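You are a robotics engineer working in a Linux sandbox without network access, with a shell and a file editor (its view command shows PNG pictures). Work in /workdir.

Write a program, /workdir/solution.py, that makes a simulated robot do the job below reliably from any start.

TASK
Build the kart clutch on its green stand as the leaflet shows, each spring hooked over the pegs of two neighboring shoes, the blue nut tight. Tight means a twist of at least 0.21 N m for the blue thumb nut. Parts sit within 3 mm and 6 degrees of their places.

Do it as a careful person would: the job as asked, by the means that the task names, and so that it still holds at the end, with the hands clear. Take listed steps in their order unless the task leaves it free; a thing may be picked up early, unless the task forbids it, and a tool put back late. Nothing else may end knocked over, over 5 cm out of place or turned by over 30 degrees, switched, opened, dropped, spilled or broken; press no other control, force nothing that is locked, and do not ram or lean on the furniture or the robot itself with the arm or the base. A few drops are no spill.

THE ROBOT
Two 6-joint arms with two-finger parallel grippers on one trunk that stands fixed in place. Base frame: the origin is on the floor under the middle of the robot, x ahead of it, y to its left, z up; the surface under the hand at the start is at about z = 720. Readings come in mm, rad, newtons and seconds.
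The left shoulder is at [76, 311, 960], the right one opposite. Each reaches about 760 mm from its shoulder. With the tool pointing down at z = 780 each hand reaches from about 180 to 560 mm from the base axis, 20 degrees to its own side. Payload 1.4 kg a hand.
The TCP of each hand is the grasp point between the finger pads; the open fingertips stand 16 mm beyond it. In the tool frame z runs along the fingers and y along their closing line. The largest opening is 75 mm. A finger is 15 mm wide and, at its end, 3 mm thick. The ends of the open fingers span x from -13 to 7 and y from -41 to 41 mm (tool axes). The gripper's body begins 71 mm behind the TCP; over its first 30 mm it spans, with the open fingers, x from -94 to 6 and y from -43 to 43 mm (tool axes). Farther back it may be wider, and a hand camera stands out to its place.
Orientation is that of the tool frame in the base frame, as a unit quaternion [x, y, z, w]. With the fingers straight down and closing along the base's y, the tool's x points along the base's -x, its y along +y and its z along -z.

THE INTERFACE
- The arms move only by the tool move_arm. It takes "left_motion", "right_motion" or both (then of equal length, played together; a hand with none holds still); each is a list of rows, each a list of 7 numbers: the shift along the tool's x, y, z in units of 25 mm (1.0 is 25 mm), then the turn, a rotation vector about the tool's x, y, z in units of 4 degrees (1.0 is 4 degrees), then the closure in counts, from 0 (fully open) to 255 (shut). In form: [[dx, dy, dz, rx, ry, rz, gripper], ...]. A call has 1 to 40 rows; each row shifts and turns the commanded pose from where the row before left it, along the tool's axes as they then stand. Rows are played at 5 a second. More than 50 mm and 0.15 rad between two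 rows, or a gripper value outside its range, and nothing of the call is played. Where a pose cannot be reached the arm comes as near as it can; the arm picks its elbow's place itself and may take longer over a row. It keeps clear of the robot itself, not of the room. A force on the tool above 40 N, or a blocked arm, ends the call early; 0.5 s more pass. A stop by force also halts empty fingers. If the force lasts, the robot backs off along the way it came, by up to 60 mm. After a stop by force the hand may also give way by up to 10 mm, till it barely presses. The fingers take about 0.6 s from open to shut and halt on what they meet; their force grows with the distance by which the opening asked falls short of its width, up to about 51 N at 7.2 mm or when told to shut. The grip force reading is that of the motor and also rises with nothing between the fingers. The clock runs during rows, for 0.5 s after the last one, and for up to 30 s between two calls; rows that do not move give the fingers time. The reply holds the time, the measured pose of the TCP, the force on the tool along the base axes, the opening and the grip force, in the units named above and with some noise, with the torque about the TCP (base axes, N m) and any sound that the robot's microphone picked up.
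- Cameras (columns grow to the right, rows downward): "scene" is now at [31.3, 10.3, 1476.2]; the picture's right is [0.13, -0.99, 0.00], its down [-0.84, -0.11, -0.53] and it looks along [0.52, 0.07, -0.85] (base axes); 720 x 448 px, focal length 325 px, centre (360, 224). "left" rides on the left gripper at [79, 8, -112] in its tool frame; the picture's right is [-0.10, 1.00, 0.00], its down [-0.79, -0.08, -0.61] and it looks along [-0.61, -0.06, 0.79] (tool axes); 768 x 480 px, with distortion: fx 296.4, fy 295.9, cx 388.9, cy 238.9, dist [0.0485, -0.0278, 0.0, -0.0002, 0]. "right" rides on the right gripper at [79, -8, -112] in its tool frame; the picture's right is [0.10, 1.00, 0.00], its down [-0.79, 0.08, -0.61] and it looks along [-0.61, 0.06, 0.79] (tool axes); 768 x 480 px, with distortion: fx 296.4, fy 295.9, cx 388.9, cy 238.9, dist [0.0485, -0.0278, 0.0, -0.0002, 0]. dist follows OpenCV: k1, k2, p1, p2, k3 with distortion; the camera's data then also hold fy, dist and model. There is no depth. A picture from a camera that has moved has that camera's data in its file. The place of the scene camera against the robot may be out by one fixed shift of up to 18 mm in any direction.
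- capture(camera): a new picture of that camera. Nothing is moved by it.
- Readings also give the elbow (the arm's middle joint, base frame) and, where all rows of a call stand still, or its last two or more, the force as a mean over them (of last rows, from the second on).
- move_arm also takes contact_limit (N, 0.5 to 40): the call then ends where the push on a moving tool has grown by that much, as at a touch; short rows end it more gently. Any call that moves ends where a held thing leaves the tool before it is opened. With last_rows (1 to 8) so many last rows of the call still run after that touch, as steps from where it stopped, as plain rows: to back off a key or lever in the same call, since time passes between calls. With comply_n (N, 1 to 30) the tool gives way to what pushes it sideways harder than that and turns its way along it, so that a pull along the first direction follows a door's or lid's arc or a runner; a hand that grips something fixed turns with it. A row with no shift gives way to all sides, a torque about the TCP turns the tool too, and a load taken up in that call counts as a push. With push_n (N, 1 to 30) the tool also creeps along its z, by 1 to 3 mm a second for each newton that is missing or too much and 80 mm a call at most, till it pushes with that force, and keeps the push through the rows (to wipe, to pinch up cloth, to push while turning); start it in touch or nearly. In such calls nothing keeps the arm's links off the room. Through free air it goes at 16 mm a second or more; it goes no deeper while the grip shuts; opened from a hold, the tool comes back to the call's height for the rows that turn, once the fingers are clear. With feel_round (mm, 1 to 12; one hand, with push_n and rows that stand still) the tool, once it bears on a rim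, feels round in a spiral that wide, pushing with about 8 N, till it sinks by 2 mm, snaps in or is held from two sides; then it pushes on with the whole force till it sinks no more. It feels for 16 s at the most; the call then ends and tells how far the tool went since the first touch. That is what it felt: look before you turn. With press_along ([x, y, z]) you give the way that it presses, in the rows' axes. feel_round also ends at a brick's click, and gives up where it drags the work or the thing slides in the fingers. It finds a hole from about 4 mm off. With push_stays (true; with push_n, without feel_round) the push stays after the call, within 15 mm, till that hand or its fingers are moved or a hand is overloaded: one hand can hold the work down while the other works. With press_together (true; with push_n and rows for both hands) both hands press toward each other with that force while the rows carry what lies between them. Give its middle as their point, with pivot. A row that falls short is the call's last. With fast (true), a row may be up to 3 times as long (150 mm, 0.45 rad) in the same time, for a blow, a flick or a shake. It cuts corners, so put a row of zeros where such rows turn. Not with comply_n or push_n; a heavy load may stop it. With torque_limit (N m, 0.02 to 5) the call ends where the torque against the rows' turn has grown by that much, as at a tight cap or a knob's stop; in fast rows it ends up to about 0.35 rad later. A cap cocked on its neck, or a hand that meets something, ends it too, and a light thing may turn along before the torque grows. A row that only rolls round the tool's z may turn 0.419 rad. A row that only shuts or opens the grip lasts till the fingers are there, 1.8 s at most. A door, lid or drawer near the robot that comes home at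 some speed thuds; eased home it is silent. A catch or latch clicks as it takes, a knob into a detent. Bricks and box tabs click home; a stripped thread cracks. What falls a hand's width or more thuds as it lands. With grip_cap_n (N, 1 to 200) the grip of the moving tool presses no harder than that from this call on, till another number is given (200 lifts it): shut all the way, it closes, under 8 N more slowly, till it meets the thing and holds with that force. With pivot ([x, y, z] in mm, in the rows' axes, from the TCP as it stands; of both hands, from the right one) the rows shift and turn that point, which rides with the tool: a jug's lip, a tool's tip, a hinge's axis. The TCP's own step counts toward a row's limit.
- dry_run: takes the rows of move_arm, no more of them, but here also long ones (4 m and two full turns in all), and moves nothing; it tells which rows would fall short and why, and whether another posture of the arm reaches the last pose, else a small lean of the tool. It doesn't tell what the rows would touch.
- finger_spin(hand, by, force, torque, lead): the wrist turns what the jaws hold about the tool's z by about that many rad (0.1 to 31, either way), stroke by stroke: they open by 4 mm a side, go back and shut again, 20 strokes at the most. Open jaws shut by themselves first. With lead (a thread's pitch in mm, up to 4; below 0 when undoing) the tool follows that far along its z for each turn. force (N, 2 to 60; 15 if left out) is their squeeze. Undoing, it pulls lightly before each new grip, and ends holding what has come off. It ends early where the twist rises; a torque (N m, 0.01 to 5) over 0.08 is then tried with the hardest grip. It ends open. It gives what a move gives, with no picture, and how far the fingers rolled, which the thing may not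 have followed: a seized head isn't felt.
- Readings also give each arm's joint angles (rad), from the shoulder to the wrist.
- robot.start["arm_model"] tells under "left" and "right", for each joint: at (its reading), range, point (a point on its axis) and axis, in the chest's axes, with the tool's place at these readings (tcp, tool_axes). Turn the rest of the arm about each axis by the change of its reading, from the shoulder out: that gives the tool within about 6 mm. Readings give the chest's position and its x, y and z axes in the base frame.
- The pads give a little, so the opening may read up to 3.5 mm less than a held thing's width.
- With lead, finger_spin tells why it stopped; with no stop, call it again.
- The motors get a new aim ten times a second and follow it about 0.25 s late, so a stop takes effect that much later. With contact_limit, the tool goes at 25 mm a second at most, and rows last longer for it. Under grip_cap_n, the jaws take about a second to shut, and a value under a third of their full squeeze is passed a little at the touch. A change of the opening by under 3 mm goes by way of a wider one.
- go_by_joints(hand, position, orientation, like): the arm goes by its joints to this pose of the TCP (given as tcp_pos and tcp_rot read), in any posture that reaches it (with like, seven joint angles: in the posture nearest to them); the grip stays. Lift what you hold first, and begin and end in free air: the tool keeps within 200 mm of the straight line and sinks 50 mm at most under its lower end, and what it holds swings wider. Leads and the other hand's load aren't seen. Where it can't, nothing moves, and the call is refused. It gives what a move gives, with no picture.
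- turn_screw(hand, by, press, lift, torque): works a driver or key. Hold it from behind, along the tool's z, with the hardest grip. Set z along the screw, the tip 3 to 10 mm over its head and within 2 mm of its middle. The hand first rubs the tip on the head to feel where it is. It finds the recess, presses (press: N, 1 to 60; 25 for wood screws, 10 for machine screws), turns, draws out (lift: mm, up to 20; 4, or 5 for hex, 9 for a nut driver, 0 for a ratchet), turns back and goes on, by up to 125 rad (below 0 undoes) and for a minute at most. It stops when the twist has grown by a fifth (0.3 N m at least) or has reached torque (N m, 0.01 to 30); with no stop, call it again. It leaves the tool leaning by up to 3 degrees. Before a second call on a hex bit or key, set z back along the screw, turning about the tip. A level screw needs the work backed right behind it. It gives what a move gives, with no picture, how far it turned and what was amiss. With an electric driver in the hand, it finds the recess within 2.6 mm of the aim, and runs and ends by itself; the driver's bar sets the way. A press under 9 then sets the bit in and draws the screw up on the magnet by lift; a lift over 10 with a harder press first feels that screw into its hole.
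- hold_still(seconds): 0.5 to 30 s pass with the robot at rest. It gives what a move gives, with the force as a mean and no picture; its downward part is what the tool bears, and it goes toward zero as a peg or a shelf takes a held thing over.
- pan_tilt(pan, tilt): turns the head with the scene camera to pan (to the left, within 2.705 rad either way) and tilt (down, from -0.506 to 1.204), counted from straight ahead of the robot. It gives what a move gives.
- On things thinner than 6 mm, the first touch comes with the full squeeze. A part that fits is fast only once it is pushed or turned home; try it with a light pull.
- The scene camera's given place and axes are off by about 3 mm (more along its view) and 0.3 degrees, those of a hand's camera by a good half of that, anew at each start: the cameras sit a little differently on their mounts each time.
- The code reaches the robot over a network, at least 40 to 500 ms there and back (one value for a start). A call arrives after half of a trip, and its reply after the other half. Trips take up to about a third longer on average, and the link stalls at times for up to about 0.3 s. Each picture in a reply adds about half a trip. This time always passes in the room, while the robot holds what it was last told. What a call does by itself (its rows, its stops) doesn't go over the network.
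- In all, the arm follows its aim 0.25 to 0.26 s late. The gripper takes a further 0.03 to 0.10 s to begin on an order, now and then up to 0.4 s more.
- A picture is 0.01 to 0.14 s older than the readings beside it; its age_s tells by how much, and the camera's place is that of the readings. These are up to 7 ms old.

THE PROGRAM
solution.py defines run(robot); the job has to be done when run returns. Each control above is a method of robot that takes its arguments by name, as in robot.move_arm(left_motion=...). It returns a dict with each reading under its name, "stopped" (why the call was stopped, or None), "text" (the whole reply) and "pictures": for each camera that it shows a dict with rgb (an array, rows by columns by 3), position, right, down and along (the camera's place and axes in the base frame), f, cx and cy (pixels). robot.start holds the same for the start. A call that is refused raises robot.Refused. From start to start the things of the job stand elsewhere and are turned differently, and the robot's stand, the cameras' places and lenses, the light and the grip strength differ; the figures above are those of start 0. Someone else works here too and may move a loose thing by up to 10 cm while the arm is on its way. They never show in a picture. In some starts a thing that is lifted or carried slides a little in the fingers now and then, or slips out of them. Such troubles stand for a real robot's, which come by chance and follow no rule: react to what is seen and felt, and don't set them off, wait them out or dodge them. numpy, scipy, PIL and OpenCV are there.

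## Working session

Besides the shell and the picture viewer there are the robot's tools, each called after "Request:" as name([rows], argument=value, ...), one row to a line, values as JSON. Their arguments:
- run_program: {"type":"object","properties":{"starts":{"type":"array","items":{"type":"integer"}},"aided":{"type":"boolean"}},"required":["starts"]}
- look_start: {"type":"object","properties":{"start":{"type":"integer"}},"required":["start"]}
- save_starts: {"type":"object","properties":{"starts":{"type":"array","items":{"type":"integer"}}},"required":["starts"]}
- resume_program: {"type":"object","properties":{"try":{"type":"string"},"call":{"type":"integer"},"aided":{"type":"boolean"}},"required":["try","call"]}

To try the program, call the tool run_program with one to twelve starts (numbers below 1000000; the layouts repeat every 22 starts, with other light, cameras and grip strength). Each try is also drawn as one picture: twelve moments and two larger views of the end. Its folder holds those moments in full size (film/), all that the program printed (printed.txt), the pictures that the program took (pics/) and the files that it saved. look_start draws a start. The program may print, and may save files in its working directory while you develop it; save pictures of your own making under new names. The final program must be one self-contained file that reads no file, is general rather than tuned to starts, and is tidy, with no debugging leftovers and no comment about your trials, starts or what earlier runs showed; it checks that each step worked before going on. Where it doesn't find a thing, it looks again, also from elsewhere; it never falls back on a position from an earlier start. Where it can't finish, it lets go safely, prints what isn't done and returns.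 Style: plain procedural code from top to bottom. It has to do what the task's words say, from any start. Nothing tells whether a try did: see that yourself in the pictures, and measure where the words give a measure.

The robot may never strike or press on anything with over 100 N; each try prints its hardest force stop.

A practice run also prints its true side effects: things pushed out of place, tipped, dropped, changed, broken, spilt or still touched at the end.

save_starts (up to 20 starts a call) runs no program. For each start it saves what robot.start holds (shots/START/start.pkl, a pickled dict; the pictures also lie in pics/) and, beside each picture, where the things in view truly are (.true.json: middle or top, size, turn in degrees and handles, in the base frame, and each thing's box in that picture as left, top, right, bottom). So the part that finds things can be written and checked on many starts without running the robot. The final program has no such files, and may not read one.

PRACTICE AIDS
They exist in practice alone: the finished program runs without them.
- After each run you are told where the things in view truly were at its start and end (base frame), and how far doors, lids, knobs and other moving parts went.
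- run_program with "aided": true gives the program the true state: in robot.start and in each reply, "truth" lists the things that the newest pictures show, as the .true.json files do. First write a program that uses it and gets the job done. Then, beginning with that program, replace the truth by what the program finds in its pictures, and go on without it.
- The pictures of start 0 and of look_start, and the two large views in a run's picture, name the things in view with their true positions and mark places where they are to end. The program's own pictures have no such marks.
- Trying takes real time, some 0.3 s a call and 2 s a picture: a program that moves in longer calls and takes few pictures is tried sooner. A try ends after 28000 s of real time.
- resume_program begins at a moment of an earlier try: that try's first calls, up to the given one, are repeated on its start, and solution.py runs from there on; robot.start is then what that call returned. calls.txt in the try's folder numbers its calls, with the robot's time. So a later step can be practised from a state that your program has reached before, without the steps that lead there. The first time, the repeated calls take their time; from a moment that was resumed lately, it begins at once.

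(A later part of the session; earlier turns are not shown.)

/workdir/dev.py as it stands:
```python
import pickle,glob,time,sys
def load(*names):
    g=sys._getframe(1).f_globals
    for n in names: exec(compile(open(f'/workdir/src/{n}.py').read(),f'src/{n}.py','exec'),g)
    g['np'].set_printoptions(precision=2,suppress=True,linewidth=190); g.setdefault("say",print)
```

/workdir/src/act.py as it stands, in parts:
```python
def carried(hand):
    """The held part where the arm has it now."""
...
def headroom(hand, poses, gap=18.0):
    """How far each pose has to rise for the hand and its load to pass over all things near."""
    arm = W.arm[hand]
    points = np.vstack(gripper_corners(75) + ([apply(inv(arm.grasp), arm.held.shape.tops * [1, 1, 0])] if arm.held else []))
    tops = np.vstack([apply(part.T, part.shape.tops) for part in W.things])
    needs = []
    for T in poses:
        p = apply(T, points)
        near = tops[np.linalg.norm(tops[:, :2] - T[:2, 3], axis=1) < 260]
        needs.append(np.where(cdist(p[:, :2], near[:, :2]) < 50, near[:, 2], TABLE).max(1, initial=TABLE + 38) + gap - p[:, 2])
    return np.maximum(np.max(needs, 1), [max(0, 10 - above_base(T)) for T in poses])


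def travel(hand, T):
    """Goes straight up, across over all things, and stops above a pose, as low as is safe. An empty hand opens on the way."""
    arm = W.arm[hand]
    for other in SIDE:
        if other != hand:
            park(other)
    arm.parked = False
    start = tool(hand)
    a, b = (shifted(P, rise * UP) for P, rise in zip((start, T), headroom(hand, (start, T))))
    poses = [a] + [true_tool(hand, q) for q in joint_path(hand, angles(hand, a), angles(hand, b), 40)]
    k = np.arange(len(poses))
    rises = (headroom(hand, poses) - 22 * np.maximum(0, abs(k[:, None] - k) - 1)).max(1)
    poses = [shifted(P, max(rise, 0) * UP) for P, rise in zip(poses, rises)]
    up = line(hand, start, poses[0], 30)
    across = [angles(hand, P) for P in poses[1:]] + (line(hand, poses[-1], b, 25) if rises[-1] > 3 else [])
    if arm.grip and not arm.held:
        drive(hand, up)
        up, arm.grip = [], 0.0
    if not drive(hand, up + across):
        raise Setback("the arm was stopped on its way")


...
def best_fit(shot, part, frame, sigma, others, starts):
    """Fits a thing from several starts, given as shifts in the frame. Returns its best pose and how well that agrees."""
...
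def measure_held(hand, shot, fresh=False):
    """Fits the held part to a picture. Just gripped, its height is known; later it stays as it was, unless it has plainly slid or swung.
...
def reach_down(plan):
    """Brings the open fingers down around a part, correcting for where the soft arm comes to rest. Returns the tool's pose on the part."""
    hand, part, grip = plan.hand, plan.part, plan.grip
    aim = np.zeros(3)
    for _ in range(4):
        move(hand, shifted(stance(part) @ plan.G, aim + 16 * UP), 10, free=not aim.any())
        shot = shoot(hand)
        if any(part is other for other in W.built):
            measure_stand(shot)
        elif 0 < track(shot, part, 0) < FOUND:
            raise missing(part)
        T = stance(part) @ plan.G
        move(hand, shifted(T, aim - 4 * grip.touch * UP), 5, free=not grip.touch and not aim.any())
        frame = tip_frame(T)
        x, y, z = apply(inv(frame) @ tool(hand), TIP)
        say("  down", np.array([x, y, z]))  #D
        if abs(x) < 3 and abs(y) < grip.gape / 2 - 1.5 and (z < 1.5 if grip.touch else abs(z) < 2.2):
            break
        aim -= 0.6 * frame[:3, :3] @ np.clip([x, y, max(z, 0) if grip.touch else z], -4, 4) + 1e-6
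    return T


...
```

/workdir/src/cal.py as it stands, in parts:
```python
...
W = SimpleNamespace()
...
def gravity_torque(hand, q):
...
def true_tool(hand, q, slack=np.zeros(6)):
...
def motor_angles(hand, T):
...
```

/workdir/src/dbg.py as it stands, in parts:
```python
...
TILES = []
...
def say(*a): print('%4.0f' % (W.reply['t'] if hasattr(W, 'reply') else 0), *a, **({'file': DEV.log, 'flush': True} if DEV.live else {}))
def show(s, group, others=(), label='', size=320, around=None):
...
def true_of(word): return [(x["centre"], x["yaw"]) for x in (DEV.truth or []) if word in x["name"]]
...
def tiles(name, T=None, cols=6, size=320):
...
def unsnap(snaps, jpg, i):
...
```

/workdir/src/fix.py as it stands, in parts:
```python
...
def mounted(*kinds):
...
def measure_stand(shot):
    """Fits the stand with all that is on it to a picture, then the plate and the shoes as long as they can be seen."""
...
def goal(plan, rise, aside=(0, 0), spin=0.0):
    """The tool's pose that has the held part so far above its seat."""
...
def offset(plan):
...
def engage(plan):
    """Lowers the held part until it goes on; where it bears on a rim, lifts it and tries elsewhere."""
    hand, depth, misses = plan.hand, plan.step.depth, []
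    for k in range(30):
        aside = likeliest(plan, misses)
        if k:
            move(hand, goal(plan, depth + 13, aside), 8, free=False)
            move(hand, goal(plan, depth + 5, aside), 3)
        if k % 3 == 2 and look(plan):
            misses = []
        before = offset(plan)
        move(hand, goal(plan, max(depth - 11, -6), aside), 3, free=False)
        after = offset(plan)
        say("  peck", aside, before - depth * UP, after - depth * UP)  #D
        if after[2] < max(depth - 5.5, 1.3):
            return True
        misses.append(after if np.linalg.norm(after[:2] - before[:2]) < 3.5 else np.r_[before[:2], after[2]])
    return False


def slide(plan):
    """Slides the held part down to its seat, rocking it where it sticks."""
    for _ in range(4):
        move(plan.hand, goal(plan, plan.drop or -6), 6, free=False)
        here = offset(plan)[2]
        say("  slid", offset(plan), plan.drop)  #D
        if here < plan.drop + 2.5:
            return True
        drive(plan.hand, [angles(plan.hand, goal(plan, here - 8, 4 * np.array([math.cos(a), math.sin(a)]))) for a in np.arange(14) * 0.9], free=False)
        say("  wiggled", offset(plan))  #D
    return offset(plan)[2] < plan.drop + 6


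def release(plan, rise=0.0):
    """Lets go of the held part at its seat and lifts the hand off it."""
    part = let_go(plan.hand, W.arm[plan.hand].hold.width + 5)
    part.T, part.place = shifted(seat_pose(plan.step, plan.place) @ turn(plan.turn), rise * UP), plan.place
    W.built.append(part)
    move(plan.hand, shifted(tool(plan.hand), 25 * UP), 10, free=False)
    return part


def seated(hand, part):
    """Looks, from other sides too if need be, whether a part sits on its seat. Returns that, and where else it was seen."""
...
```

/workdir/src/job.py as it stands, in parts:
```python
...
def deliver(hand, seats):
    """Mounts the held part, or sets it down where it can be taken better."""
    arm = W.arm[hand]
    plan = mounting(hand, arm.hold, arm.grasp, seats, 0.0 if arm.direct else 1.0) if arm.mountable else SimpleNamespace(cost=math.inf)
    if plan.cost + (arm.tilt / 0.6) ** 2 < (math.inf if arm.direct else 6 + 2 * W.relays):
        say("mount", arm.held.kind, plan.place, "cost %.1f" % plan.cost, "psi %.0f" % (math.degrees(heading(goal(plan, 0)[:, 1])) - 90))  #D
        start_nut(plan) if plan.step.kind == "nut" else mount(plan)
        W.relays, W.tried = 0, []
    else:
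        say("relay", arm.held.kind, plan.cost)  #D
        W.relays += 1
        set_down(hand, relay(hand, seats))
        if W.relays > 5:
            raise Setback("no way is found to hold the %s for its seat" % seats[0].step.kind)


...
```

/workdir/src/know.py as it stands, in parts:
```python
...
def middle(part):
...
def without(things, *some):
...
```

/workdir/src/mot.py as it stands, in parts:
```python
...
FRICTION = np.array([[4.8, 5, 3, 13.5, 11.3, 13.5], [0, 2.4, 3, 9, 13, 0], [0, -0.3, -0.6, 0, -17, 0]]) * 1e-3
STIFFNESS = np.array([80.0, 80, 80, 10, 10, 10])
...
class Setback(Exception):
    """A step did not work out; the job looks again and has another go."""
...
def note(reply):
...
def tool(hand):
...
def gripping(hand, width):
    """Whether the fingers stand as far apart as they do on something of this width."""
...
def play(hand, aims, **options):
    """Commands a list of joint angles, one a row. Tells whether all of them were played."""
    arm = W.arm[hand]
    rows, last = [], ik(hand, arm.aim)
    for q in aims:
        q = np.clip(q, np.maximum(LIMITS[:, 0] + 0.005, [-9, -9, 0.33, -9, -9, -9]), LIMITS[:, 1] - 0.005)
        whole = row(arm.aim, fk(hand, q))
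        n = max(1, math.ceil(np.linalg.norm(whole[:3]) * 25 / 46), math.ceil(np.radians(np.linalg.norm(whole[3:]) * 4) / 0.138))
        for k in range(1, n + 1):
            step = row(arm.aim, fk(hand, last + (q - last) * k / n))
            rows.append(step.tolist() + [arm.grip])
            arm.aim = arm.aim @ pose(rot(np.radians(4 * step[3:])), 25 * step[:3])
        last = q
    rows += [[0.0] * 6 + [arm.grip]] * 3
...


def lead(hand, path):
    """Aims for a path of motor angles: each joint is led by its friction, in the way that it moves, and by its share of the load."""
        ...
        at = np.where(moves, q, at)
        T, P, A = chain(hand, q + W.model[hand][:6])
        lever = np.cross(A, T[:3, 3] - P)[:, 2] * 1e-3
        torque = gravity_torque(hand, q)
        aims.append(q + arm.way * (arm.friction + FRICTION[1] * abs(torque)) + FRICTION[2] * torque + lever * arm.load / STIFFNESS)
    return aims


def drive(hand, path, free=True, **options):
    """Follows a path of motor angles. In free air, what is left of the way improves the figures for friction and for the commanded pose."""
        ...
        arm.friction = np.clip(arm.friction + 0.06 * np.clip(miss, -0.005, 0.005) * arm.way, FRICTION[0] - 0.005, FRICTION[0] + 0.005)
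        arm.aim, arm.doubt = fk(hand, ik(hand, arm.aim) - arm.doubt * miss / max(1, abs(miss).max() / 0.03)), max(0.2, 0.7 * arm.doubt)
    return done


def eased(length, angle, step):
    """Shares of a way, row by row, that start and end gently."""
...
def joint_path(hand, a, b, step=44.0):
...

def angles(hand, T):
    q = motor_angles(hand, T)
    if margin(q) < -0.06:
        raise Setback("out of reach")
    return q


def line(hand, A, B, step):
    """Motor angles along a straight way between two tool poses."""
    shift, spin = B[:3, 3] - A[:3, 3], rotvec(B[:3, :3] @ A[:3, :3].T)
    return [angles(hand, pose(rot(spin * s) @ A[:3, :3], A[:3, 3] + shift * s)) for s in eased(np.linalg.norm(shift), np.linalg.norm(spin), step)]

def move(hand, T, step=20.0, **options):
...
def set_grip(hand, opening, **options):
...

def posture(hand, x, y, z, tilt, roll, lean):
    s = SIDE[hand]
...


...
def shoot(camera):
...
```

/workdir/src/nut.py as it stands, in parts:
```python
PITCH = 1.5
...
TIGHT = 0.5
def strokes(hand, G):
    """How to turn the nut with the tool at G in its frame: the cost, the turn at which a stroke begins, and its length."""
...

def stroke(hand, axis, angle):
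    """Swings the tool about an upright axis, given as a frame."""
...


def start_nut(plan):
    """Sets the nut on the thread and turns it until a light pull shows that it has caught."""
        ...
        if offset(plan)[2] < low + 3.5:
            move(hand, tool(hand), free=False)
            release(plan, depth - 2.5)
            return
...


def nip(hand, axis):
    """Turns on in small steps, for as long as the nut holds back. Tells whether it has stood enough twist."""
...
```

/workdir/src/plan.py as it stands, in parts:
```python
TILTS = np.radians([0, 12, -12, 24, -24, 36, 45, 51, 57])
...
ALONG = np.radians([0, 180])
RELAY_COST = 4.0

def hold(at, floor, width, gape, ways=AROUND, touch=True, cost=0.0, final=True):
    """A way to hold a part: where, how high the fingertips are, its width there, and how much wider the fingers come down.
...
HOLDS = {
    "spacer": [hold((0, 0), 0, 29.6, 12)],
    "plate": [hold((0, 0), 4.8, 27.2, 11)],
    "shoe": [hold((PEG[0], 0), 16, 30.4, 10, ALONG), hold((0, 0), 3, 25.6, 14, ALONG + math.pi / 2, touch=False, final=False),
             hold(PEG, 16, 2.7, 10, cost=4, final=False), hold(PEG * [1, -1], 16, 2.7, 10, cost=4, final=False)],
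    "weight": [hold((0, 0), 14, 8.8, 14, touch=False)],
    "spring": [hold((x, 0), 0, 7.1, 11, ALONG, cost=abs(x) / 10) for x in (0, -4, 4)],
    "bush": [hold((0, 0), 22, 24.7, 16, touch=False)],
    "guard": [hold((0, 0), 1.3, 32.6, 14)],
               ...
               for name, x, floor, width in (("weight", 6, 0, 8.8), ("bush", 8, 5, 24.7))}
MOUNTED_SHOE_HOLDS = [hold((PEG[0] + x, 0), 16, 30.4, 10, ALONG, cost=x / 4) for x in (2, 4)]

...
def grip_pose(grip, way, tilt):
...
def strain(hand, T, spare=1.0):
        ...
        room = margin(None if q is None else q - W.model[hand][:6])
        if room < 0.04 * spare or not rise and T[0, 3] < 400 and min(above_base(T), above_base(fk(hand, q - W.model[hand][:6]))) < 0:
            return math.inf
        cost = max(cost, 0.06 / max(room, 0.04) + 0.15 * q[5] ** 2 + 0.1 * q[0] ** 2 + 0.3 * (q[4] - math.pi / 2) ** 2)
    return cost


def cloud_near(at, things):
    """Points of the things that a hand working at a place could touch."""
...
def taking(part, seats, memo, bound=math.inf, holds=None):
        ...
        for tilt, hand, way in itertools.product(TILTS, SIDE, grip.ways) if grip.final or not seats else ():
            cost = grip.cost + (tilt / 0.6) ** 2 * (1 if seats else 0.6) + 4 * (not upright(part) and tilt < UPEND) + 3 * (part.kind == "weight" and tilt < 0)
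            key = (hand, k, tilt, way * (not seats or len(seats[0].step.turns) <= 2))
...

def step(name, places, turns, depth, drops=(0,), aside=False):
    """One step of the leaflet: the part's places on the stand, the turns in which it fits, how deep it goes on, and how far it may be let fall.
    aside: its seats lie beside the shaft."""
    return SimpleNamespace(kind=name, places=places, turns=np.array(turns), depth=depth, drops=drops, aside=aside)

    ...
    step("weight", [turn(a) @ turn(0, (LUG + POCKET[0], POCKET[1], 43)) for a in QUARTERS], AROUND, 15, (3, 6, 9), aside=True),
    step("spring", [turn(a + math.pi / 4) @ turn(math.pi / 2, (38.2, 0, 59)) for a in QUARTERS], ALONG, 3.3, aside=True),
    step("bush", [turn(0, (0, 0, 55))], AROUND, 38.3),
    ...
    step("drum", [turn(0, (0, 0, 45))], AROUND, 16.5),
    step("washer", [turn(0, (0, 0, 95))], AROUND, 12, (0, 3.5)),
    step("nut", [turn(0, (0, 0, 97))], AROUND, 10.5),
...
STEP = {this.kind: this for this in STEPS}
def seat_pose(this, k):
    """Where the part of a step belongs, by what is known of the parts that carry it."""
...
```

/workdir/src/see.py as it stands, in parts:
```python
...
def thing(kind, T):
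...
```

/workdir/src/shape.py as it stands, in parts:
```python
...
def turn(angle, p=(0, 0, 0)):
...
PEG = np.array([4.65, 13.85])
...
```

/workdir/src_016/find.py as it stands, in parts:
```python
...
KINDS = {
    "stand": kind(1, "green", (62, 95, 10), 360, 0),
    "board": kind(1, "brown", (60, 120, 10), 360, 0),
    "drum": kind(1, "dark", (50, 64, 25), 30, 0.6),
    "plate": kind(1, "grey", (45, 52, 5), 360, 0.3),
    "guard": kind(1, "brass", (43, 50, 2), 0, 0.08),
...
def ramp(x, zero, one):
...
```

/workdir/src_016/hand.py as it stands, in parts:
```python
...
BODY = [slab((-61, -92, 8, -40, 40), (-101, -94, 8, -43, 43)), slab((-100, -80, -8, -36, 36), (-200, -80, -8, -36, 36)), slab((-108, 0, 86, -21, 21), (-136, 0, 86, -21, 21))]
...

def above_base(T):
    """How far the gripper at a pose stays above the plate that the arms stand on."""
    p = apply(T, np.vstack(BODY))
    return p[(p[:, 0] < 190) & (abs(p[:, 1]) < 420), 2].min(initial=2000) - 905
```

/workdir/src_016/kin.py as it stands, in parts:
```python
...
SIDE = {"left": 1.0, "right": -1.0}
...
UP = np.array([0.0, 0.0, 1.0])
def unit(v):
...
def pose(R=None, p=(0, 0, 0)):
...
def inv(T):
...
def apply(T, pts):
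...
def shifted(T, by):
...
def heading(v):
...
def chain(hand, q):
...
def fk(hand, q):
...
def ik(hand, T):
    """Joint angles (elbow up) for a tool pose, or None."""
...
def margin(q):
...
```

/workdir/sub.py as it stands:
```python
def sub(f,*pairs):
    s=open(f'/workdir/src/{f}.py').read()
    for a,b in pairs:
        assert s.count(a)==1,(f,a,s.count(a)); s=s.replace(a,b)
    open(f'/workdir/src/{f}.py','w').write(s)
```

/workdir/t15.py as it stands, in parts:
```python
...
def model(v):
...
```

View /workdir/start0/pics/000_scene.png

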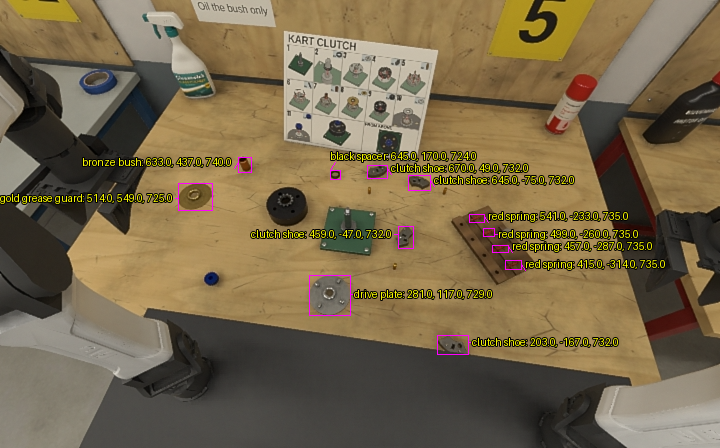

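```bash
cd /workdir; cp -r src src_018; cat > ed1.py <<'EOF'
from sub import sub
# nut
s=open('src/nut.py').read()
a=s.index('def stroke(hand'); b=s.index('def start_nut')
s=s[:a]+s[b:]
a=s.index('def nip(')
s=s[:a]+'''def stroke(hand, axis, length, level):
    """Turns the gripped nut on, in steps that shrink as the level of its twist rises. Returns that level, and whether the nut is tight."""
    start, ahead = inv(axis) @ tool(hand), 0.0
    while ahead < length - 0.02:
        step = min(np.clip(2 * (0.4 - level), 0.025, 0.5), length - ahead)
        if not drive(hand, [angles(hand, axis @ turn(-ahead - step * s) @ start) for s in eased(0, step, 1)], free=False):
            break
        ahead += step
        twist = W.reply[hand + "_wrist_torque"][2]
        level = max(twist, level - 0.03)
        say("  turn %.3f went %.3f twist %.2f" % (ahead, -heading((inv(axis) @ tool(hand) @ inv(start))[:, 0]), twist), W.arm[hand].opening, true_of("nut"))  #D
        if twist > TIGHT and note(W.robot.hold_still(seconds=0.5))[hand + "_wrist_torque"][2] > TIGHT - 0.05:
            return level, True
    return level, False


def tighten():
    """Runs the nut down, stroke by stroke, until it is tight."""
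    nut, grip = mounted("nut")[0], HOLDS["nut"][0]
    options = [(hand, tilt, shifted(grip_pose(grip, 0, tilt), 1.5 * UP)) for hand in SIDE for tilt in TILTS[[0, 1, 3, 5]]]
    hand, _, G = min(options, key=lambda option: strokes(option[0], option[2])[0] + (option[1] / 0.3) ** 2)
    begin, length = strokes(hand, G)[1:]
    say("tighten", hand, math.degrees(_), math.degrees(begin), math.degrees(length))  #D
    travel(hand, seat_pose(STEP["nut"], 0) @ turn(begin) @ G)
    set_grip(hand, grip.width + grip.gape)
    level, tight = 0.4, False
    for _ in range(math.ceil(60 / length)):
        measure_stand(shoot(hand))
        axis = seat_pose(STEP["nut"], 0)
        move(hand, axis @ turn(begin) @ G, 6)
        try:
            set_grip(hand, 0)
            if not gripping(hand, grip.width):
                raise Setback("the fingers do not find the nut")
            level, tight = stroke(hand, axis, length, level)
            relax(hand)
        finally:
            open_clear(hand, grip.width + grip.gape)
        turned = (begin - heading((inv(axis) @ tool(hand) @ inv(G))[:, 0]) + 1) % (2 * math.pi) - 1
        nut.T = shifted(axis, 0 if tight else max(0, nut.T[2, 3] - axis[2, 3] - PITCH * turned / (2 * math.pi)) * UP)
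        if tight:
            break
        drive(hand, [angles(hand, axis @ turn(begin - turned * (1 - s)) @ G) for s in eased(0, abs(turned), 1)])
    move(hand, shifted(tool(hand), 25 * UP), 10)
    if not (tight and seated(hand, nut)[0]):
        raise Setback("the nut is not tight on its seat")
    return True
'''
open('src/nut.py','w').write(s)
sub('nut',('''            move(hand, tool(hand), free=False)
            release''','''            release'''))
sub('mot',('''def angles(hand, T):
    q = motor_angles(hand, T)
    if margin(q) < -0.06:
        raise Setback("out of reach")
    return q
''','''def angles(hand, T):
    """Motor angles for a tool pose; one that lies too far out is drawn in toward the shoulder."""
    inward = unit(np.r_[[60, 300 * SIDE[hand]] - T[:2, 3], 0])
    for pull in range(0, 120, 3):
        q = motor_angles(hand, shifted(T, pull * inward))
        if q is not None and q[2] > 0.38:
            break
    if margin(q) < -0.3:
        raise Setback("the arm does not reach there")
    return q
'''),
('''def posture(hand''','''def relax(hand):
    """Aims the arm at where it is, so that it no longer presses."""
    play(hand, [W.arm[hand].q + sag(hand, W.arm[hand].q)])


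def open_clear(hand, opening):
    """Opens the fingers, and wider if they come to rest on something between them."""
    set_grip(hand, opening)
    if W.arm[hand].opening > opening + 1.5:
        say("WIDER", opening, W.arm[hand].opening)  #D
        set_grip(hand, W.arm[hand].opening + 6)


def posture(hand'''),
('''def lead(hand, path):''','''def sag(hand, q):
    """How far the joints have to be led to bear the arm and its load."""
    T, P, A = chain(hand, q + W.model[hand][:6])
    lever = np.cross(A, T[:3, 3] - P)[:, 2] * 1e-3
    return FRICTION[2] * gravity_torque(hand, q) + lever * W.arm[hand].load / STIFFNESS


def lead(hand, path):'''),
('''        T, P, A = chain(hand, q + W.model[hand][:6])
        lever = np.cross(A, T[:3, 3] - P)[:, 2] * 1e-3
        torque = gravity_torque(hand, q)
        aims.append(q + arm.way * (arm.friction + FRICTION[1] * abs(torque)) + FRICTION[2] * torque + lever * arm.load / STIFFNESS)
''','''        aims.append(q + arm.way * (arm.friction + FRICTION[1] * abs(gravity_torque(hand, q))) + sag(hand, q))
'''),
('''        arm.aim, arm.doubt = fk(hand, ik(hand, arm.aim) - arm.doubt * miss / max(1, abs(miss).max() / 0.03)), max(0.2, 0.7 * arm.doubt)
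''','''        gain = max(arm.doubt, 0.6 * ramp(abs(miss).max(), 0.01, 0.025)) / max(1, abs(miss).max() / 0.04)
        arm.aim, arm.doubt = fk(hand, ik(hand, arm.aim) - gain * miss), max(0.2, 0.7 * arm.doubt)
'''))
sub('hand',('''def above_base(T):
    """How far the gripper at a pose stays above the plate that the arms stand on."""
    p = apply(T, np.vstack(BODY))
    return p[(p[:, 0] < 190) & (abs(p[:, 1]) < 420), 2].min(initial=2000) - 905''','''def too_near(T):
    """How far the gripper at a pose has to go forward to be clear of the robot's trunk and shoulders."""
    p = apply(T, np.vstack(BODY))
    return np.minimum(190 - p[:, 0], 2 * (440 - abs(p[:, 1]))).max(initial=0)'''))
sub('plan',('''        if room < 0.04 * spare or not rise and T[0, 3] < 400 and min(above_base(T), above_base(fk(hand, q - W.model[hand][:6]))) < 0:
            return math.inf
        cost = max(cost, 0.06 / max(room, 0.04) + 0.15 * q[5] ** 2 + 0.1 * q[0] ** 2 + 0.3 * (q[4] - math.pi / 2) ** 2)
''','''        if room < 0.04 * spare or not rise and T[0, 3] < 400 and (too_near(T) or too_near(fk(hand, q - W.model[hand][:6]))):
            return math.inf
        stretch = 0 if rise else 12 * max(0, 1.2 - q[2]) ** 2
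        cost = max(cost, 0.06 / max(room, 0.04) + 0.15 * q[5] ** 2 + 0.1 * q[0] ** 2 + 0.3 * (q[4] - math.pi / 2) ** 2 + stretch)
'''),
('RELAY_COST = 4.0','RELAY_COST = 3.0'),
('''def cloud_near(''','''def leaning(kind, tilt):
    """What speaks against mounting a part with the hand leaning: a heavy one swings in the fingers."""
    return (tilt / 0.6) ** 2 * (1 + 8 * KINDS[kind].mass)


def cloud_near('''),
('''cost = grip.cost + (tilt / 0.6) ** 2 * (1 if seats else 0.6) + 4''','''cost = grip.cost + (leaning(part.kind, tilt) if seats else (tilt / 0.8) ** 2) + 4'''),
('''    "spring": [hold((x, 0), 0, 7.1, 11, ALONG, cost=abs(x) / 10) for x in (0, -4, 4)],''',
'''    "spring": [hold((x, 0), 0, 7.1, 11, ALONG, cost=abs(x) / 10) for x in (0, -4, 4)]
    + [hold((0, 0), floor, 45.5, 10, ALONG + math.pi / 2, touch=not floor, cost=5, final=False) for floor in (-2, 0)],'''),
('''MOUNTED_SHOE_HOLDS = [hold((PEG[0] + x, 0), 16, 30.4, 10, ALONG, cost=x / 4) for x in (2, 4)]''',
'''BARE_SHOE_HOLDS = [hold((PEG[0] + x, 0), 16, 30.4, 10, ALONG, cost=x / 4) for x in (2, 4)]
SPRUNG_SHOE_HOLDS = [hold((0, 0), 11, 25.6, 7, ALONG + math.pi / 2, touch=False)]'''),
('''def step(name, places, turns, depth, drops=(0,), aside=False):''','''def step(name, places, turns, depth, drops=(0,), aside=False, press=6.0, gape=5.0):'''),
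('''    aside: its seats lie beside the shaft."""
    return SimpleNamespace(kind=name, places=places, turns=np.array(turns), depth=depth, drops=drops, aside=aside)''',
'''    aside: its seats lie beside the shaft. press: how far below the seat the hand aims. gape: how much the fingers open to let go."""
    return SimpleNamespace(kind=name, places=places, turns=np.array(turns), depth=depth, drops=drops, aside=aside, press=press, gape=gape)'''),
('ALONG, 3.3, aside=True)','ALONG, 3.3, aside=True, press=3.5)'),
('AROUND, 12, (0, 3.5))','AROUND, 12, (0, 3.5), gape=20)'))
sub('job',('plan.cost + (arm.tilt / 0.6) ** 2 <','plan.cost + leaning(arm.held.kind, arm.tilt) <'))
sub('act',('''    return np.maximum(np.max(needs, 1), [max(0, 10 - above_base(T)) for T in poses])
''','''    return np.max(needs, 1).clip(0)


def cleared(hand, poses):
    """A row of poses, bent smoothly away from the robot's trunk and up over all things."""
    apart = 22 * np.maximum(0, abs(np.arange(len(poses))[:, None] - np.arange(len(poses))) - 1)
    poses = [shifted(P, [push, 0, 0]) for P, push in zip(poses, (np.array([too_near(P) for P in poses]) - apart).max(1))]
    return [shifted(P, rise * UP) for P, rise in zip(poses, (headroom(hand, poses) - apart).max(1))]
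'''),
('''    a, b = (shifted(P, rise * UP) for P, rise in zip((start, T), headroom(hand, (start, T))))
    poses = [a] + [true_tool(hand, q) for q in joint_path(hand, angles(hand, a), angles(hand, b), 40)]
    k = np.arange(len(poses))
    rises = (headroom(hand, poses) - 22 * np.maximum(0, abs(k[:, None] - k) - 1)).max(1)
    poses = [shifted(P, max(rise, 0) * UP) for P, rise in zip(poses, rises)]
    up = line(hand, start, poses[0], 30)
    across = [angles(hand, P) for P in poses[1:]] + (line(hand, poses[-1], b, 25) if rises[-1] > 3 else [])
''','''    a, b = cleared(hand, [start]) + cleared(hand, [T])
    poses = cleared(hand, [a] + [true_tool(hand, q) for q in joint_path(hand, angles(hand, a), angles(hand, b), 40)])
    up = line(hand, start, shifted(a, (poses[0] - a)[2, 3] * UP), 30)
    across = [angles(hand, P) for P in poses[1:]] + (line(hand, poses[-1], b, 25) if np.linalg.norm(poses[-1] - b) > 3 else [])
'''),
('''    arm = W.arm[hand]
    part = carried(hand)
    arm.held, arm.load = None, 0.0
    W.things.append(part)
    set_grip(hand, opening)
''','''    arm = W.arm[hand]
    arm.load = 0.0
    relax(hand)
    part, arm.held = carried(hand), None
    W.things.append(part)
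    open_clear(hand, opening)
'''))
sub('fix',('max(depth - 11, -6)','max(depth - 11, -plan.step.press)'),
('''    for _ in range(4):
        move(plan.hand, goal(plan, plan.drop or -6), 6, free=False)
        here = offset(plan)[2]
''','''    for _ in range(4):
        if offset(plan)[2] > plan.drop + 1.3:
            move(plan.hand, goal(plan, plan.drop or -plan.step.press), 6, free=False)
        here = offset(plan)[2]
'''),
('return offset(plan)[2] < plan.drop + 6','return offset(plan)[2] < min(plan.drop + 6, plan.step.depth - 5)'),
('W.arm[plan.hand].hold.width + 5)','W.arm[plan.hand].hold.width + plan.step.gape)'))
EOF
python3 ed1.py; grep -n "MOUNTED_SHOE\|above_base" src/*.py
```

```text
src/fix.py:217:        plan = next((plan for plan in (taking(shoe, [], {}, holds=MOUNTED_SHOE_HOLDS) for shoe in shoes) if plan.hand), None)
```

```bash
cd /workdir; python3 tl.py '018_start24' 700 830 'held|seated' 6 300; grep -v "stand\|HEARD" runs/018_start24/log.txt | awk '$1>=700 && $1<=830' | cut -c1-130
```

```text
6
 701   slid [-0.24 -0.93  1.37] 3
 705   seated 0.85 [-0.5   0.61  0.08] tilt 1.2
 705 # 305 weight
 705 pick weight [ 627.53 -104.03  719.99] right w 8.8 tilt 36 way 15 cost 4.8
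 720   down [-0.42 -0.83  2.62]
 725   down [ 6.82 -0.94  6.24]
 730   down [-1.02 -0.48 -2.02]
 731   grip 7.9 8.8 49.1 [-0.65 -0.29 -1.9 ]
 731   held 0.94 [-2.22 -0.01 -0.02] [-0.  0.  0.] least 0.30 FRESH
 734 # 321 weight
 734 mount weight 1 cost 4.6 psi 87
 742   held 0.82 [ 0.02  0.07 -3.97] [-0.08 -0.6  -0.  ] least 0.89 
 746   held 0.86 [ 0.13  0.08 -0.28] [ 0.01 -0.64 -0.  ] least 0.93 
 751   peck [0. 0.] [-0.58  0.19  8.13] [3.66 6.88 0.96]
 759   peck [ 0.3 -1.5] [-1.89 -0.09  4.4 ] [-3.23 -0.09 -2.41]
 764   held 0.81 [ 0.11  0.04 -0.18] [-0.02 -0.68 -0.  ] least 0.87 
 771   peck [-0.3  2.1] [-2.89 -1.16  1.76] [2.59 3.38 0.51]
 779   peck [-0.3  1.8] [-0.07  0.8   2.06] [3.57 3.96 0.48]
 788   peck [ 0.3 -1.2] [-1.43 -0.69  1.07] [ -1.41  -1.22 -10.55]
 790   slid [ 1.67 -0.01 16.23] 9
 794   wiggled [ 1.96  1.32 13.99]
 795   slid [ 4.27  2.84 16.27] 9
 800   wiggled [ 5.77  4.11 16.73]
 802   slid [ 3.6   1.49 16.98] 9
 806   wiggled [ 3.7   3.84 16.6 ]
 807   slid [ 5.06  3.81 17.69] 9
 812   wiggled [ 2.36  1.26 14.15]
 815   seated 0.56 [-1.05 -0.05  0.46] tilt 1.5
```

View /workdir/v/a.png

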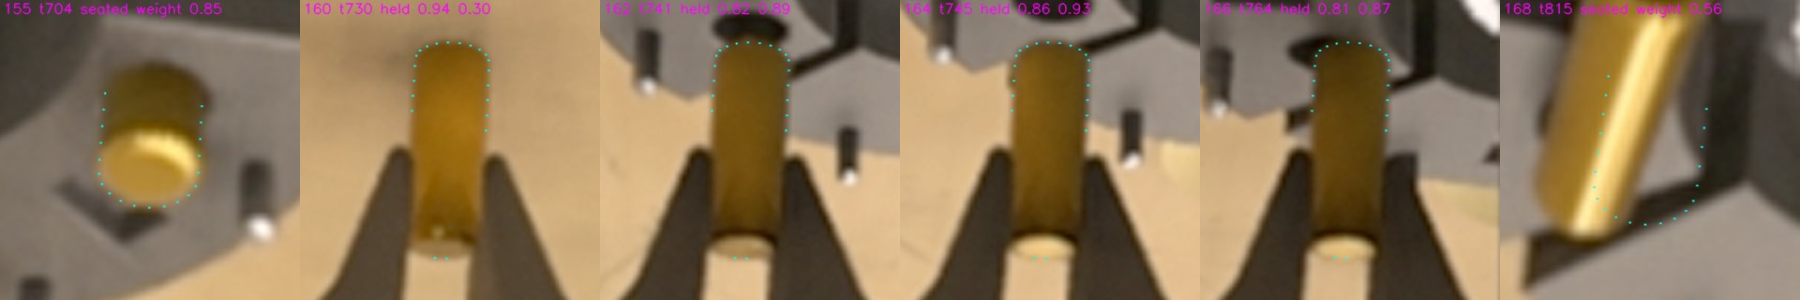

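```bash
cd /workdir; cat > t70.py <<'EOF'
from dev import *; load('kin','cal','shape','hand','see','find','mot','know','plan','act','fix','nut','job','dbg')
say=lambda *a:None
base=suited
def brass(gain,keep,free=False):
    def f(shot,kind):
        if kind!='weight': return base(shot,kind)
        c=(shot.soft[...,0]-shot.soft[...,2])/(shot.soft[...,0]+shot.soft[...,2])
        return SimpleNamespace(**{**vars(shot),'soft':np.dstack([c*gain,shot.soft[...,1]*keep])})
    return f
V=[base,brass(1,0),brass(1.5,0),brass(1,0.3)]
out=[]
for f in sorted(glob.glob('runs/018*/snaps.pkl')):
    S,J=pickle.load(open(f,'rb'))
    for i,(t,l,a,_) in enumerate(S):
        if l!='seated': continue
        st=pickle.loads(S[i][3])[1]
        if st[1][st[3][-1]]['kind']!='weight': continue
        shot=unsnap(S,J,i);part=W.built[-1];r=[]
        for v in V:
            suited=v
            T,ag=best_fit(shot,part,pose(None,middle(part)),[1,1,1.5,.04,.04,.03],without(W.built,part),[(0,0,0)])
            r.append('%.2f %3.1f %3.1f'%(ag,np.linalg.norm(middle(thing('weight',T))-middle(part)),math.degrees(math.acos(T[2,2]))))
            if v is V[1]: show(shot,[thing('weight',T)],without(W.built,part),f[14:16]+' %.2f'%ag,200)
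        print(f[14:16],int(t),' | '.join(r))
tiles('v/a.png',cols=9,size=200)
EOF
python3 t70.py
```

```text
23 600 0.64 0.3 0.5 | 0.76 0.7 0.7 | 0.82 0.7 0.6 | 0.77 0.7 0.6
23 695 0.79 0.4 1.9 | 0.71 0.6 1.4 | 0.76 0.6 1.5 | 0.75 0.6 1.3
23 747 0.85 0.8 1.5 | 0.60 0.3 0.5 | 0.68 0.4 0.3 | 0.61 0.3 0.7
23 890 0.65 1.0 1.3 | 0.31 0.4 0.3 | 0.36 0.4 0.4 | 0.44 0.5 0.7
24 602 0.88 0.2 1.3 | 0.72 0.4 0.3 | 0.78 0.4 0.4 | 0.73 0.3 0.3
24 661 0.74 0.4 1.3 | 0.72 0.6 0.5 | 0.77 0.6 0.6 | 0.74 0.6 0.6
24 704 0.86 0.7 1.0 | 0.71 1.2 1.1 | 0.78 1.2 1.1 | 0.72 1.2 0.9
24 815 0.55 1.2 1.8 | 0.29 0.7 0.2 | 0.38 0.6 0.1 | 0.37 1.0 0.6
25 620 0.81 0.5 0.3 | 0.80 0.3 0.8 | 0.86 0.4 0.7 | 0.83 0.3 0.8
25 671 0.89 0.3 1.5 | 0.72 0.8 0.2 | 0.80 0.8 0.2 | 0.57 0.7 0.2
25 727 0.89 0.3 0.9 | 0.72 0.4 1.0 | 0.77 0.4 1.1 | 0.74 0.3 0.7
25 784 0.88 0.1 0.6 | 0.82 0.7 0.7 | 0.87 0.7 0.6 | 0.81 0.7 0.6
26 664 0.81 0.6 0.6 | 0.70 0.5 0.3 | 0.77 0.5 0.2 | 0.72 0.5 0.2
26 731 0.76 0.5 1.4 | 0.65 0.5 0.2 | 0.70 0.5 0.1 | 0.65 0.5 0.1
26 797 0.76 0.5 0.6 | 0.79 0.4 0.4 | 0.85 0.4 0.4 | 0.79 0.4 0.4
26 849 0.81 0.3 0.5 | 0.48 1.0 0.2 | 0.55 1.0 0.3 | 0.55 0.8 0.6
27 599 0.81 0.5 0.9 | 0.80 0.4 1.1 | 0.85 0.3 1.2 | 0.84 0.3 1.5
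27 654 0.82 0.5 1.6 | 0.72 0.4 0.3 | 0.77 0.4 0.3 | 0.73 0.4 0.3
27 702 0.90 0.1 1.4 | 0.68 0.6 0.4 | 0.74 0.6 0.4 | 0.69 0.6 0.4
27 783 0.75 0.9 0.6 | 0.76 1.0 1.7 | 0.81 1.0 1.7 | 0.77 1.0 1.7
28 617 0.85 0.4 0.3 | 0.70 0.2 0.7 | 0.71 0.2 1.0 | 0.69 0.1 1.5
28 662 0.88 0.1 0.5 | 0.68 0.5 0.7 | 0.75 0.5 0.9 | 0.69 0.5 0.9
28 756 0.52 0.9 1.1 | 0.54 1.1 0.4 | 0.60 1.1 0.4 | 0.52 1.2 0.4
28 811 0.71 0.3 0.6 | 0.63 0.5 0.8 | 0.72 0.5 0.9 | 0.65 0.4 0.8
29 709 0.80 0.7 0.3 | 0.68 0.6 0.6 | 0.73 0.6 0.5 | 0.72 0.6 0.8
29 759 0.81 0.6 1.5 | 0.73 1.0 0.8 | 0.78 1.0 0.8 | 0.73 0.9 0.6
29 799 0.66 0.3 0.2 | 0.67 0.5 0.5 | 0.74 0.5 0.5 | 0.67 0.5 0.5
29 881 0.78 0.2 0.4 | 0.76 0.7 0.8 | 0.80 0.7 0.8 | 0.77 0.6 0.7
33 828 0.84 0.4 0.4 | 0.73 0.6 0.5 | 0.77 0.6 0.6 | 0.74 0.4 0.6
33 890 0.86 0.7 1.4 | 0.82 0.3 1.3 | 0.86 0.3 1.4 | 0.83 0.2 1.9
33 986 0.90 0.9 1.2 | 0.53 0.8 0.4 | 0.59 0.8 0.6 | 0.63 1.0 0.5
33 1056 0.76 0.3 0.4 | 0.56 0.4 0.5 | 0.65 0.4 0.6 | 0.57 0.3 0.7
39 817 0.82 0.4 0.3 | 0.73 0.7 0.9 | 0.80 0.7 1.0 | 0.73 0.6 0.9
39 856 0.77 0.6 1.4 | 0.62 0.2 0.3 | 0.64 0.2 0.5 | 0.60 0.2 0.4
39 901 0.92 0.2 1.3 | 0.70 0.7 0.4 | 0.77 0.7 0.4 | 0.71 0.7 0.4
39 1044 0.87 0.6 1.2 | 0.62 0.2 0.3 | 0.69 0.2 0.4 | 0.61 0.3 0.5
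```

View /workdir/v/a.png

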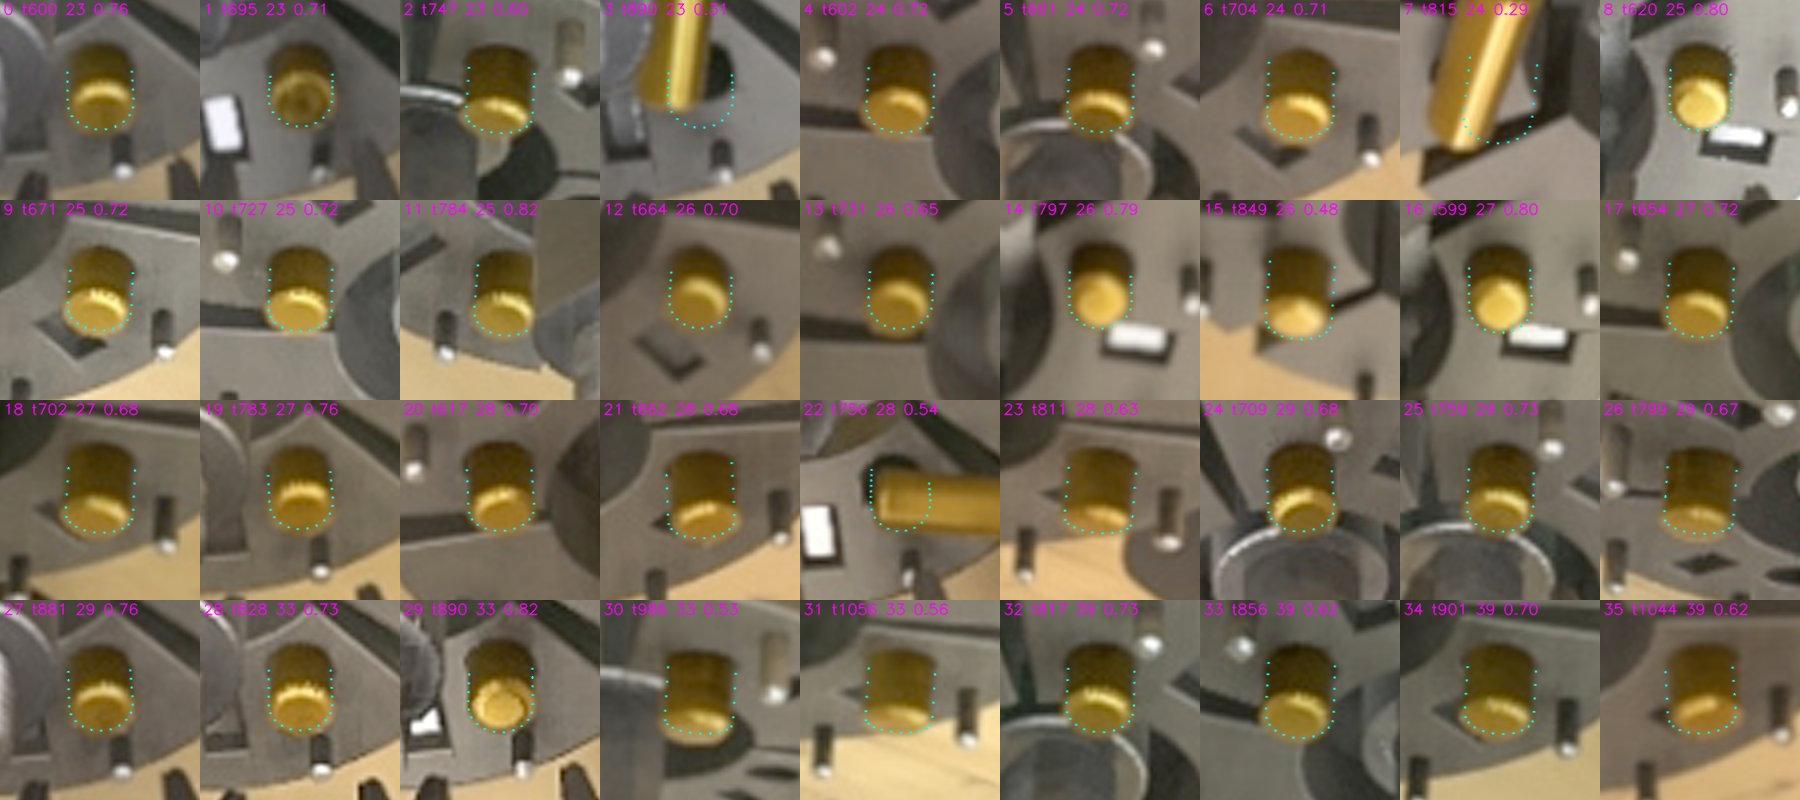

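```bash
cd /workdir; cat > t71.py <<'EOF'
from dev import *; load('kin','cal','shape','hand','see','find','mot','know','plan','act','fix','nut','job','dbg')
LOG=[]
def say(*a): LOG.append(a)
base=suited
def suited(shot,kind):
    if kind!='weight': return base(shot,kind)
    c=(shot.soft[...,0]-shot.soft[...,2])/(shot.soft[...,0]+shot.soft[...,2])
    return SimpleNamespace(**{**vars(shot),'soft':np.dstack([c,c])*1.0})
show0=show
for f in sorted(glob.glob('runs/018*/snaps.pkl')):
    S,J=pickle.load(open(f,'rb'))
    for i,(t,l,a,_) in enumerate(S):
        if l!='held': continue
        st=pickle.loads(S[i][3])[1]
        if st[1][-1]['kind']!='weight': continue
        shot=unsnap(S,J,i);hand,fresh=a;arm=W.arm[hand]
        shot.free[3:-3,3:-3]=1
        if not fresh: arm.grasp,arm.agree=keep
        measure_held(hand,shot,fresh);keep=arm.grasp,arm.agree
        _,ag,d,r,least,flag=LOG[-1]
        if fresh: print('\n',f[14:16],int(t),'t%.0f'%math.degrees(arm.tilt),'S' if arm.standing else 'L',ag,'x%.1f'%d[0],end=' ')
        else: print('|',ag,'z%.1f'%d[2],least[6:],flag,end='')
pickle.dump(TILES,open('tiles.pkl','wb'))
tiles('v/a.png',TILES[:84],cols=12,size=150)
EOF
python3 t71.py
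```

```text
 23 557 t12 S 0.54 x0.2 | 0.53 z-0.8 0.68 | 0.53 z-1.1 0.54 | 0.50 z-0.6 0.52 
 23 625 t24 S 0.77 x2.0 
 23 669 t0 S 0.42 x0.5 | 0.55 z-1.6 0.60 | 0.51 z-1.7 0.56 
 23 721 t36 S 0.78 x0.6 | 0.59 z-0.1 0.64 | 0.64 z-0.2 0.67 
 23 775 t51 L 0.36 x0.5 
 23 821 t0 S 0.46 x1.1 | 0.51 z-0.9 0.65 | 0.48 z-0.9 0.64 | 0.48 z-0.7 0.65 | 0.49 z-0.8 0.65 
 24 577 t24 S 0.52 x-1.8 | 0.63 z-0.5 0.68 | 0.60 z-0.4 0.47 SLID
 24 619 t24 S 0.53 x0.6 | 0.61 z-1.1 0.66 | 0.68 z-1.0 0.70 | 0.61 z-1.0 0.67 
 24 678 t24 S 0.59 x1.3 | 0.65 z-0.8 0.54 SLID| 0.66 z-0.2 0.78 
 24 730 t36 S 0.64 x-1.4 | 0.62 z0.0 0.78 | 0.54 z0.2 0.61 | 0.52 z-2.9 0.58 
 25 569 t12 S 0.55 x0.5 | 0.56 z-0.2 0.72 | 0.62 z-0.9 0.55 SLID| 0.59 z0.2 0.70 
 25 639 t24 S 0.65 x0.6 | 0.72 z-0.5 0.81 | 0.64 z-0.5 0.64 SLID
 25 689 t24 S 0.59 x0.2 | 0.70 z-0.7 0.72 | 0.66 z-0.6 0.59 SLID
 25 742 t24 S 0.67 x0.0 | 0.70 z-0.7 0.65 SLID| 0.61 z-0.2 0.80 | 0.70 z-0.1 0.89 
 26 633 t12 S 0.49 x0.5 | 0.43 z-1.3 0.43 | 0.51 z-2.1 0.42 SLID
 26 682 t12 S 0.42 x0.1 | 0.50 z-1.4 0.56 | 0.55 z-2.1 0.56 | 0.52 z-1.6 0.58 
 26 751 t12 S 0.45 x0.4 | 0.54 z-1.1 0.71 | 0.54 z-0.8 0.66 | 0.53 z-0.6 0.67 
 26 815 t36 S 0.45 x0.1 | 0.49 z0.1 0.66 | 0.48 z-4.8 0.64 
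 27 558 t12 S 0.64 x0.3 | 0.65 z-0.0 0.84 | 0.62 z-0.8 0.77 | 0.57 z0.2 0.77 
 27 616 t24 S 0.74 x4.9 | 0.73 z-0.6 0.66 SLID| 0.73 z0.0 0.86 | 0.76 z0.0 0.95 
 27 672 t36 S 0.68 x1.3 | 0.65 z-0.0 0.83 | 0.65 z-0.1 0.85 
 27 719 t45 S 0.75 x5.5 
 27 759 t12 S 0.63 x0.2 | 0.64 z-0.6 0.59 SLID| 0.60 z-0.1 0.79 
 28 581 t24 S 0.71 x-0.5 | 0.66 z-0.2 0.66 | 0.62 z-0.3 0.64 
 28 636 t36 S 0.74 x0.9 | 0.71 z-0.1 0.89 | 0.63 z-0.0 0.69 
 28 686 t12 S 0.51 x-0.1 
 28 732 t0 S 0.54 x0.1 | 0.53 z-0.8 0.66 | 0.53 z-1.0 0.51 SLID
 28 784 t45 S 0.55 x1.5 | 0.53 z-1.3 0.69 | 0.53 z-0.2 0.72 
 29 685 t24 S 0.75 x0.5 | 0.70 z-0.7 0.61 SLID| 0.67 z-0.5 0.73 
 29 734 t24 S 0.65 x0.6 | 0.64 z-1.0 0.59 SLID| 0.68 z-0.3 0.84 
 29 775 t45 S 0.68 x1.0 | 0.64 z0.3 0.81 | 0.72 z-0.9 0.66 SLID
 29 814 t57 S 0.64 x0.0 
 29 855 t12 S 0.66 x0.1 | 0.71 z-1.0 0.63 SLID| 0.65 z-0.3 0.84 
 33 780 t12 S 0.74 x0.2 | 0.63 z-0.6 0.64 | 0.62 z-0.2 0.59 SLID| 0.64 z-0.4 0.70 
 33 854 t12 S 0.73 x0.5 | 0.73 z-0.6 0.71 SLID| 0.65 z-0.3 0.71 
 33 920 t45 S 0.60 x-0.6 | 0.59 z-1.2 0.52 SLID| 0.61 z-0.0 0.81 | 0.53 z1.3 0.53 SLID
 33 1006 t45 S 0.64 x1.9 | 0.57 z-0.2 0.60 | 0.58 z-0.5 0.58 | 0.49 z-0.3 0.54 
 39 793 t24 S 0.68 x0.4 | 0.67 z-1.0 0.58 SLID| 0.69 z-0.2 0.89 
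 39 832 t24 S 0.69 x0.2 | 0.67 z-0.7 0.63 SLID| 0.66 z-0.2 0.86 
 39 870 t36 S 0.75 x1.2 | 0.71 z-0.1 0.91 | 0.67 z-0.1 0.74 
 39 945 t0 L 0.72 x1.2 
 39 975 t51 L 0.60 x-0.4 
 39 1017 t36 S 0.64 x0.6 | 0.61 z-0.2 0.80 | 0.65 z-0.1 0.83 
```

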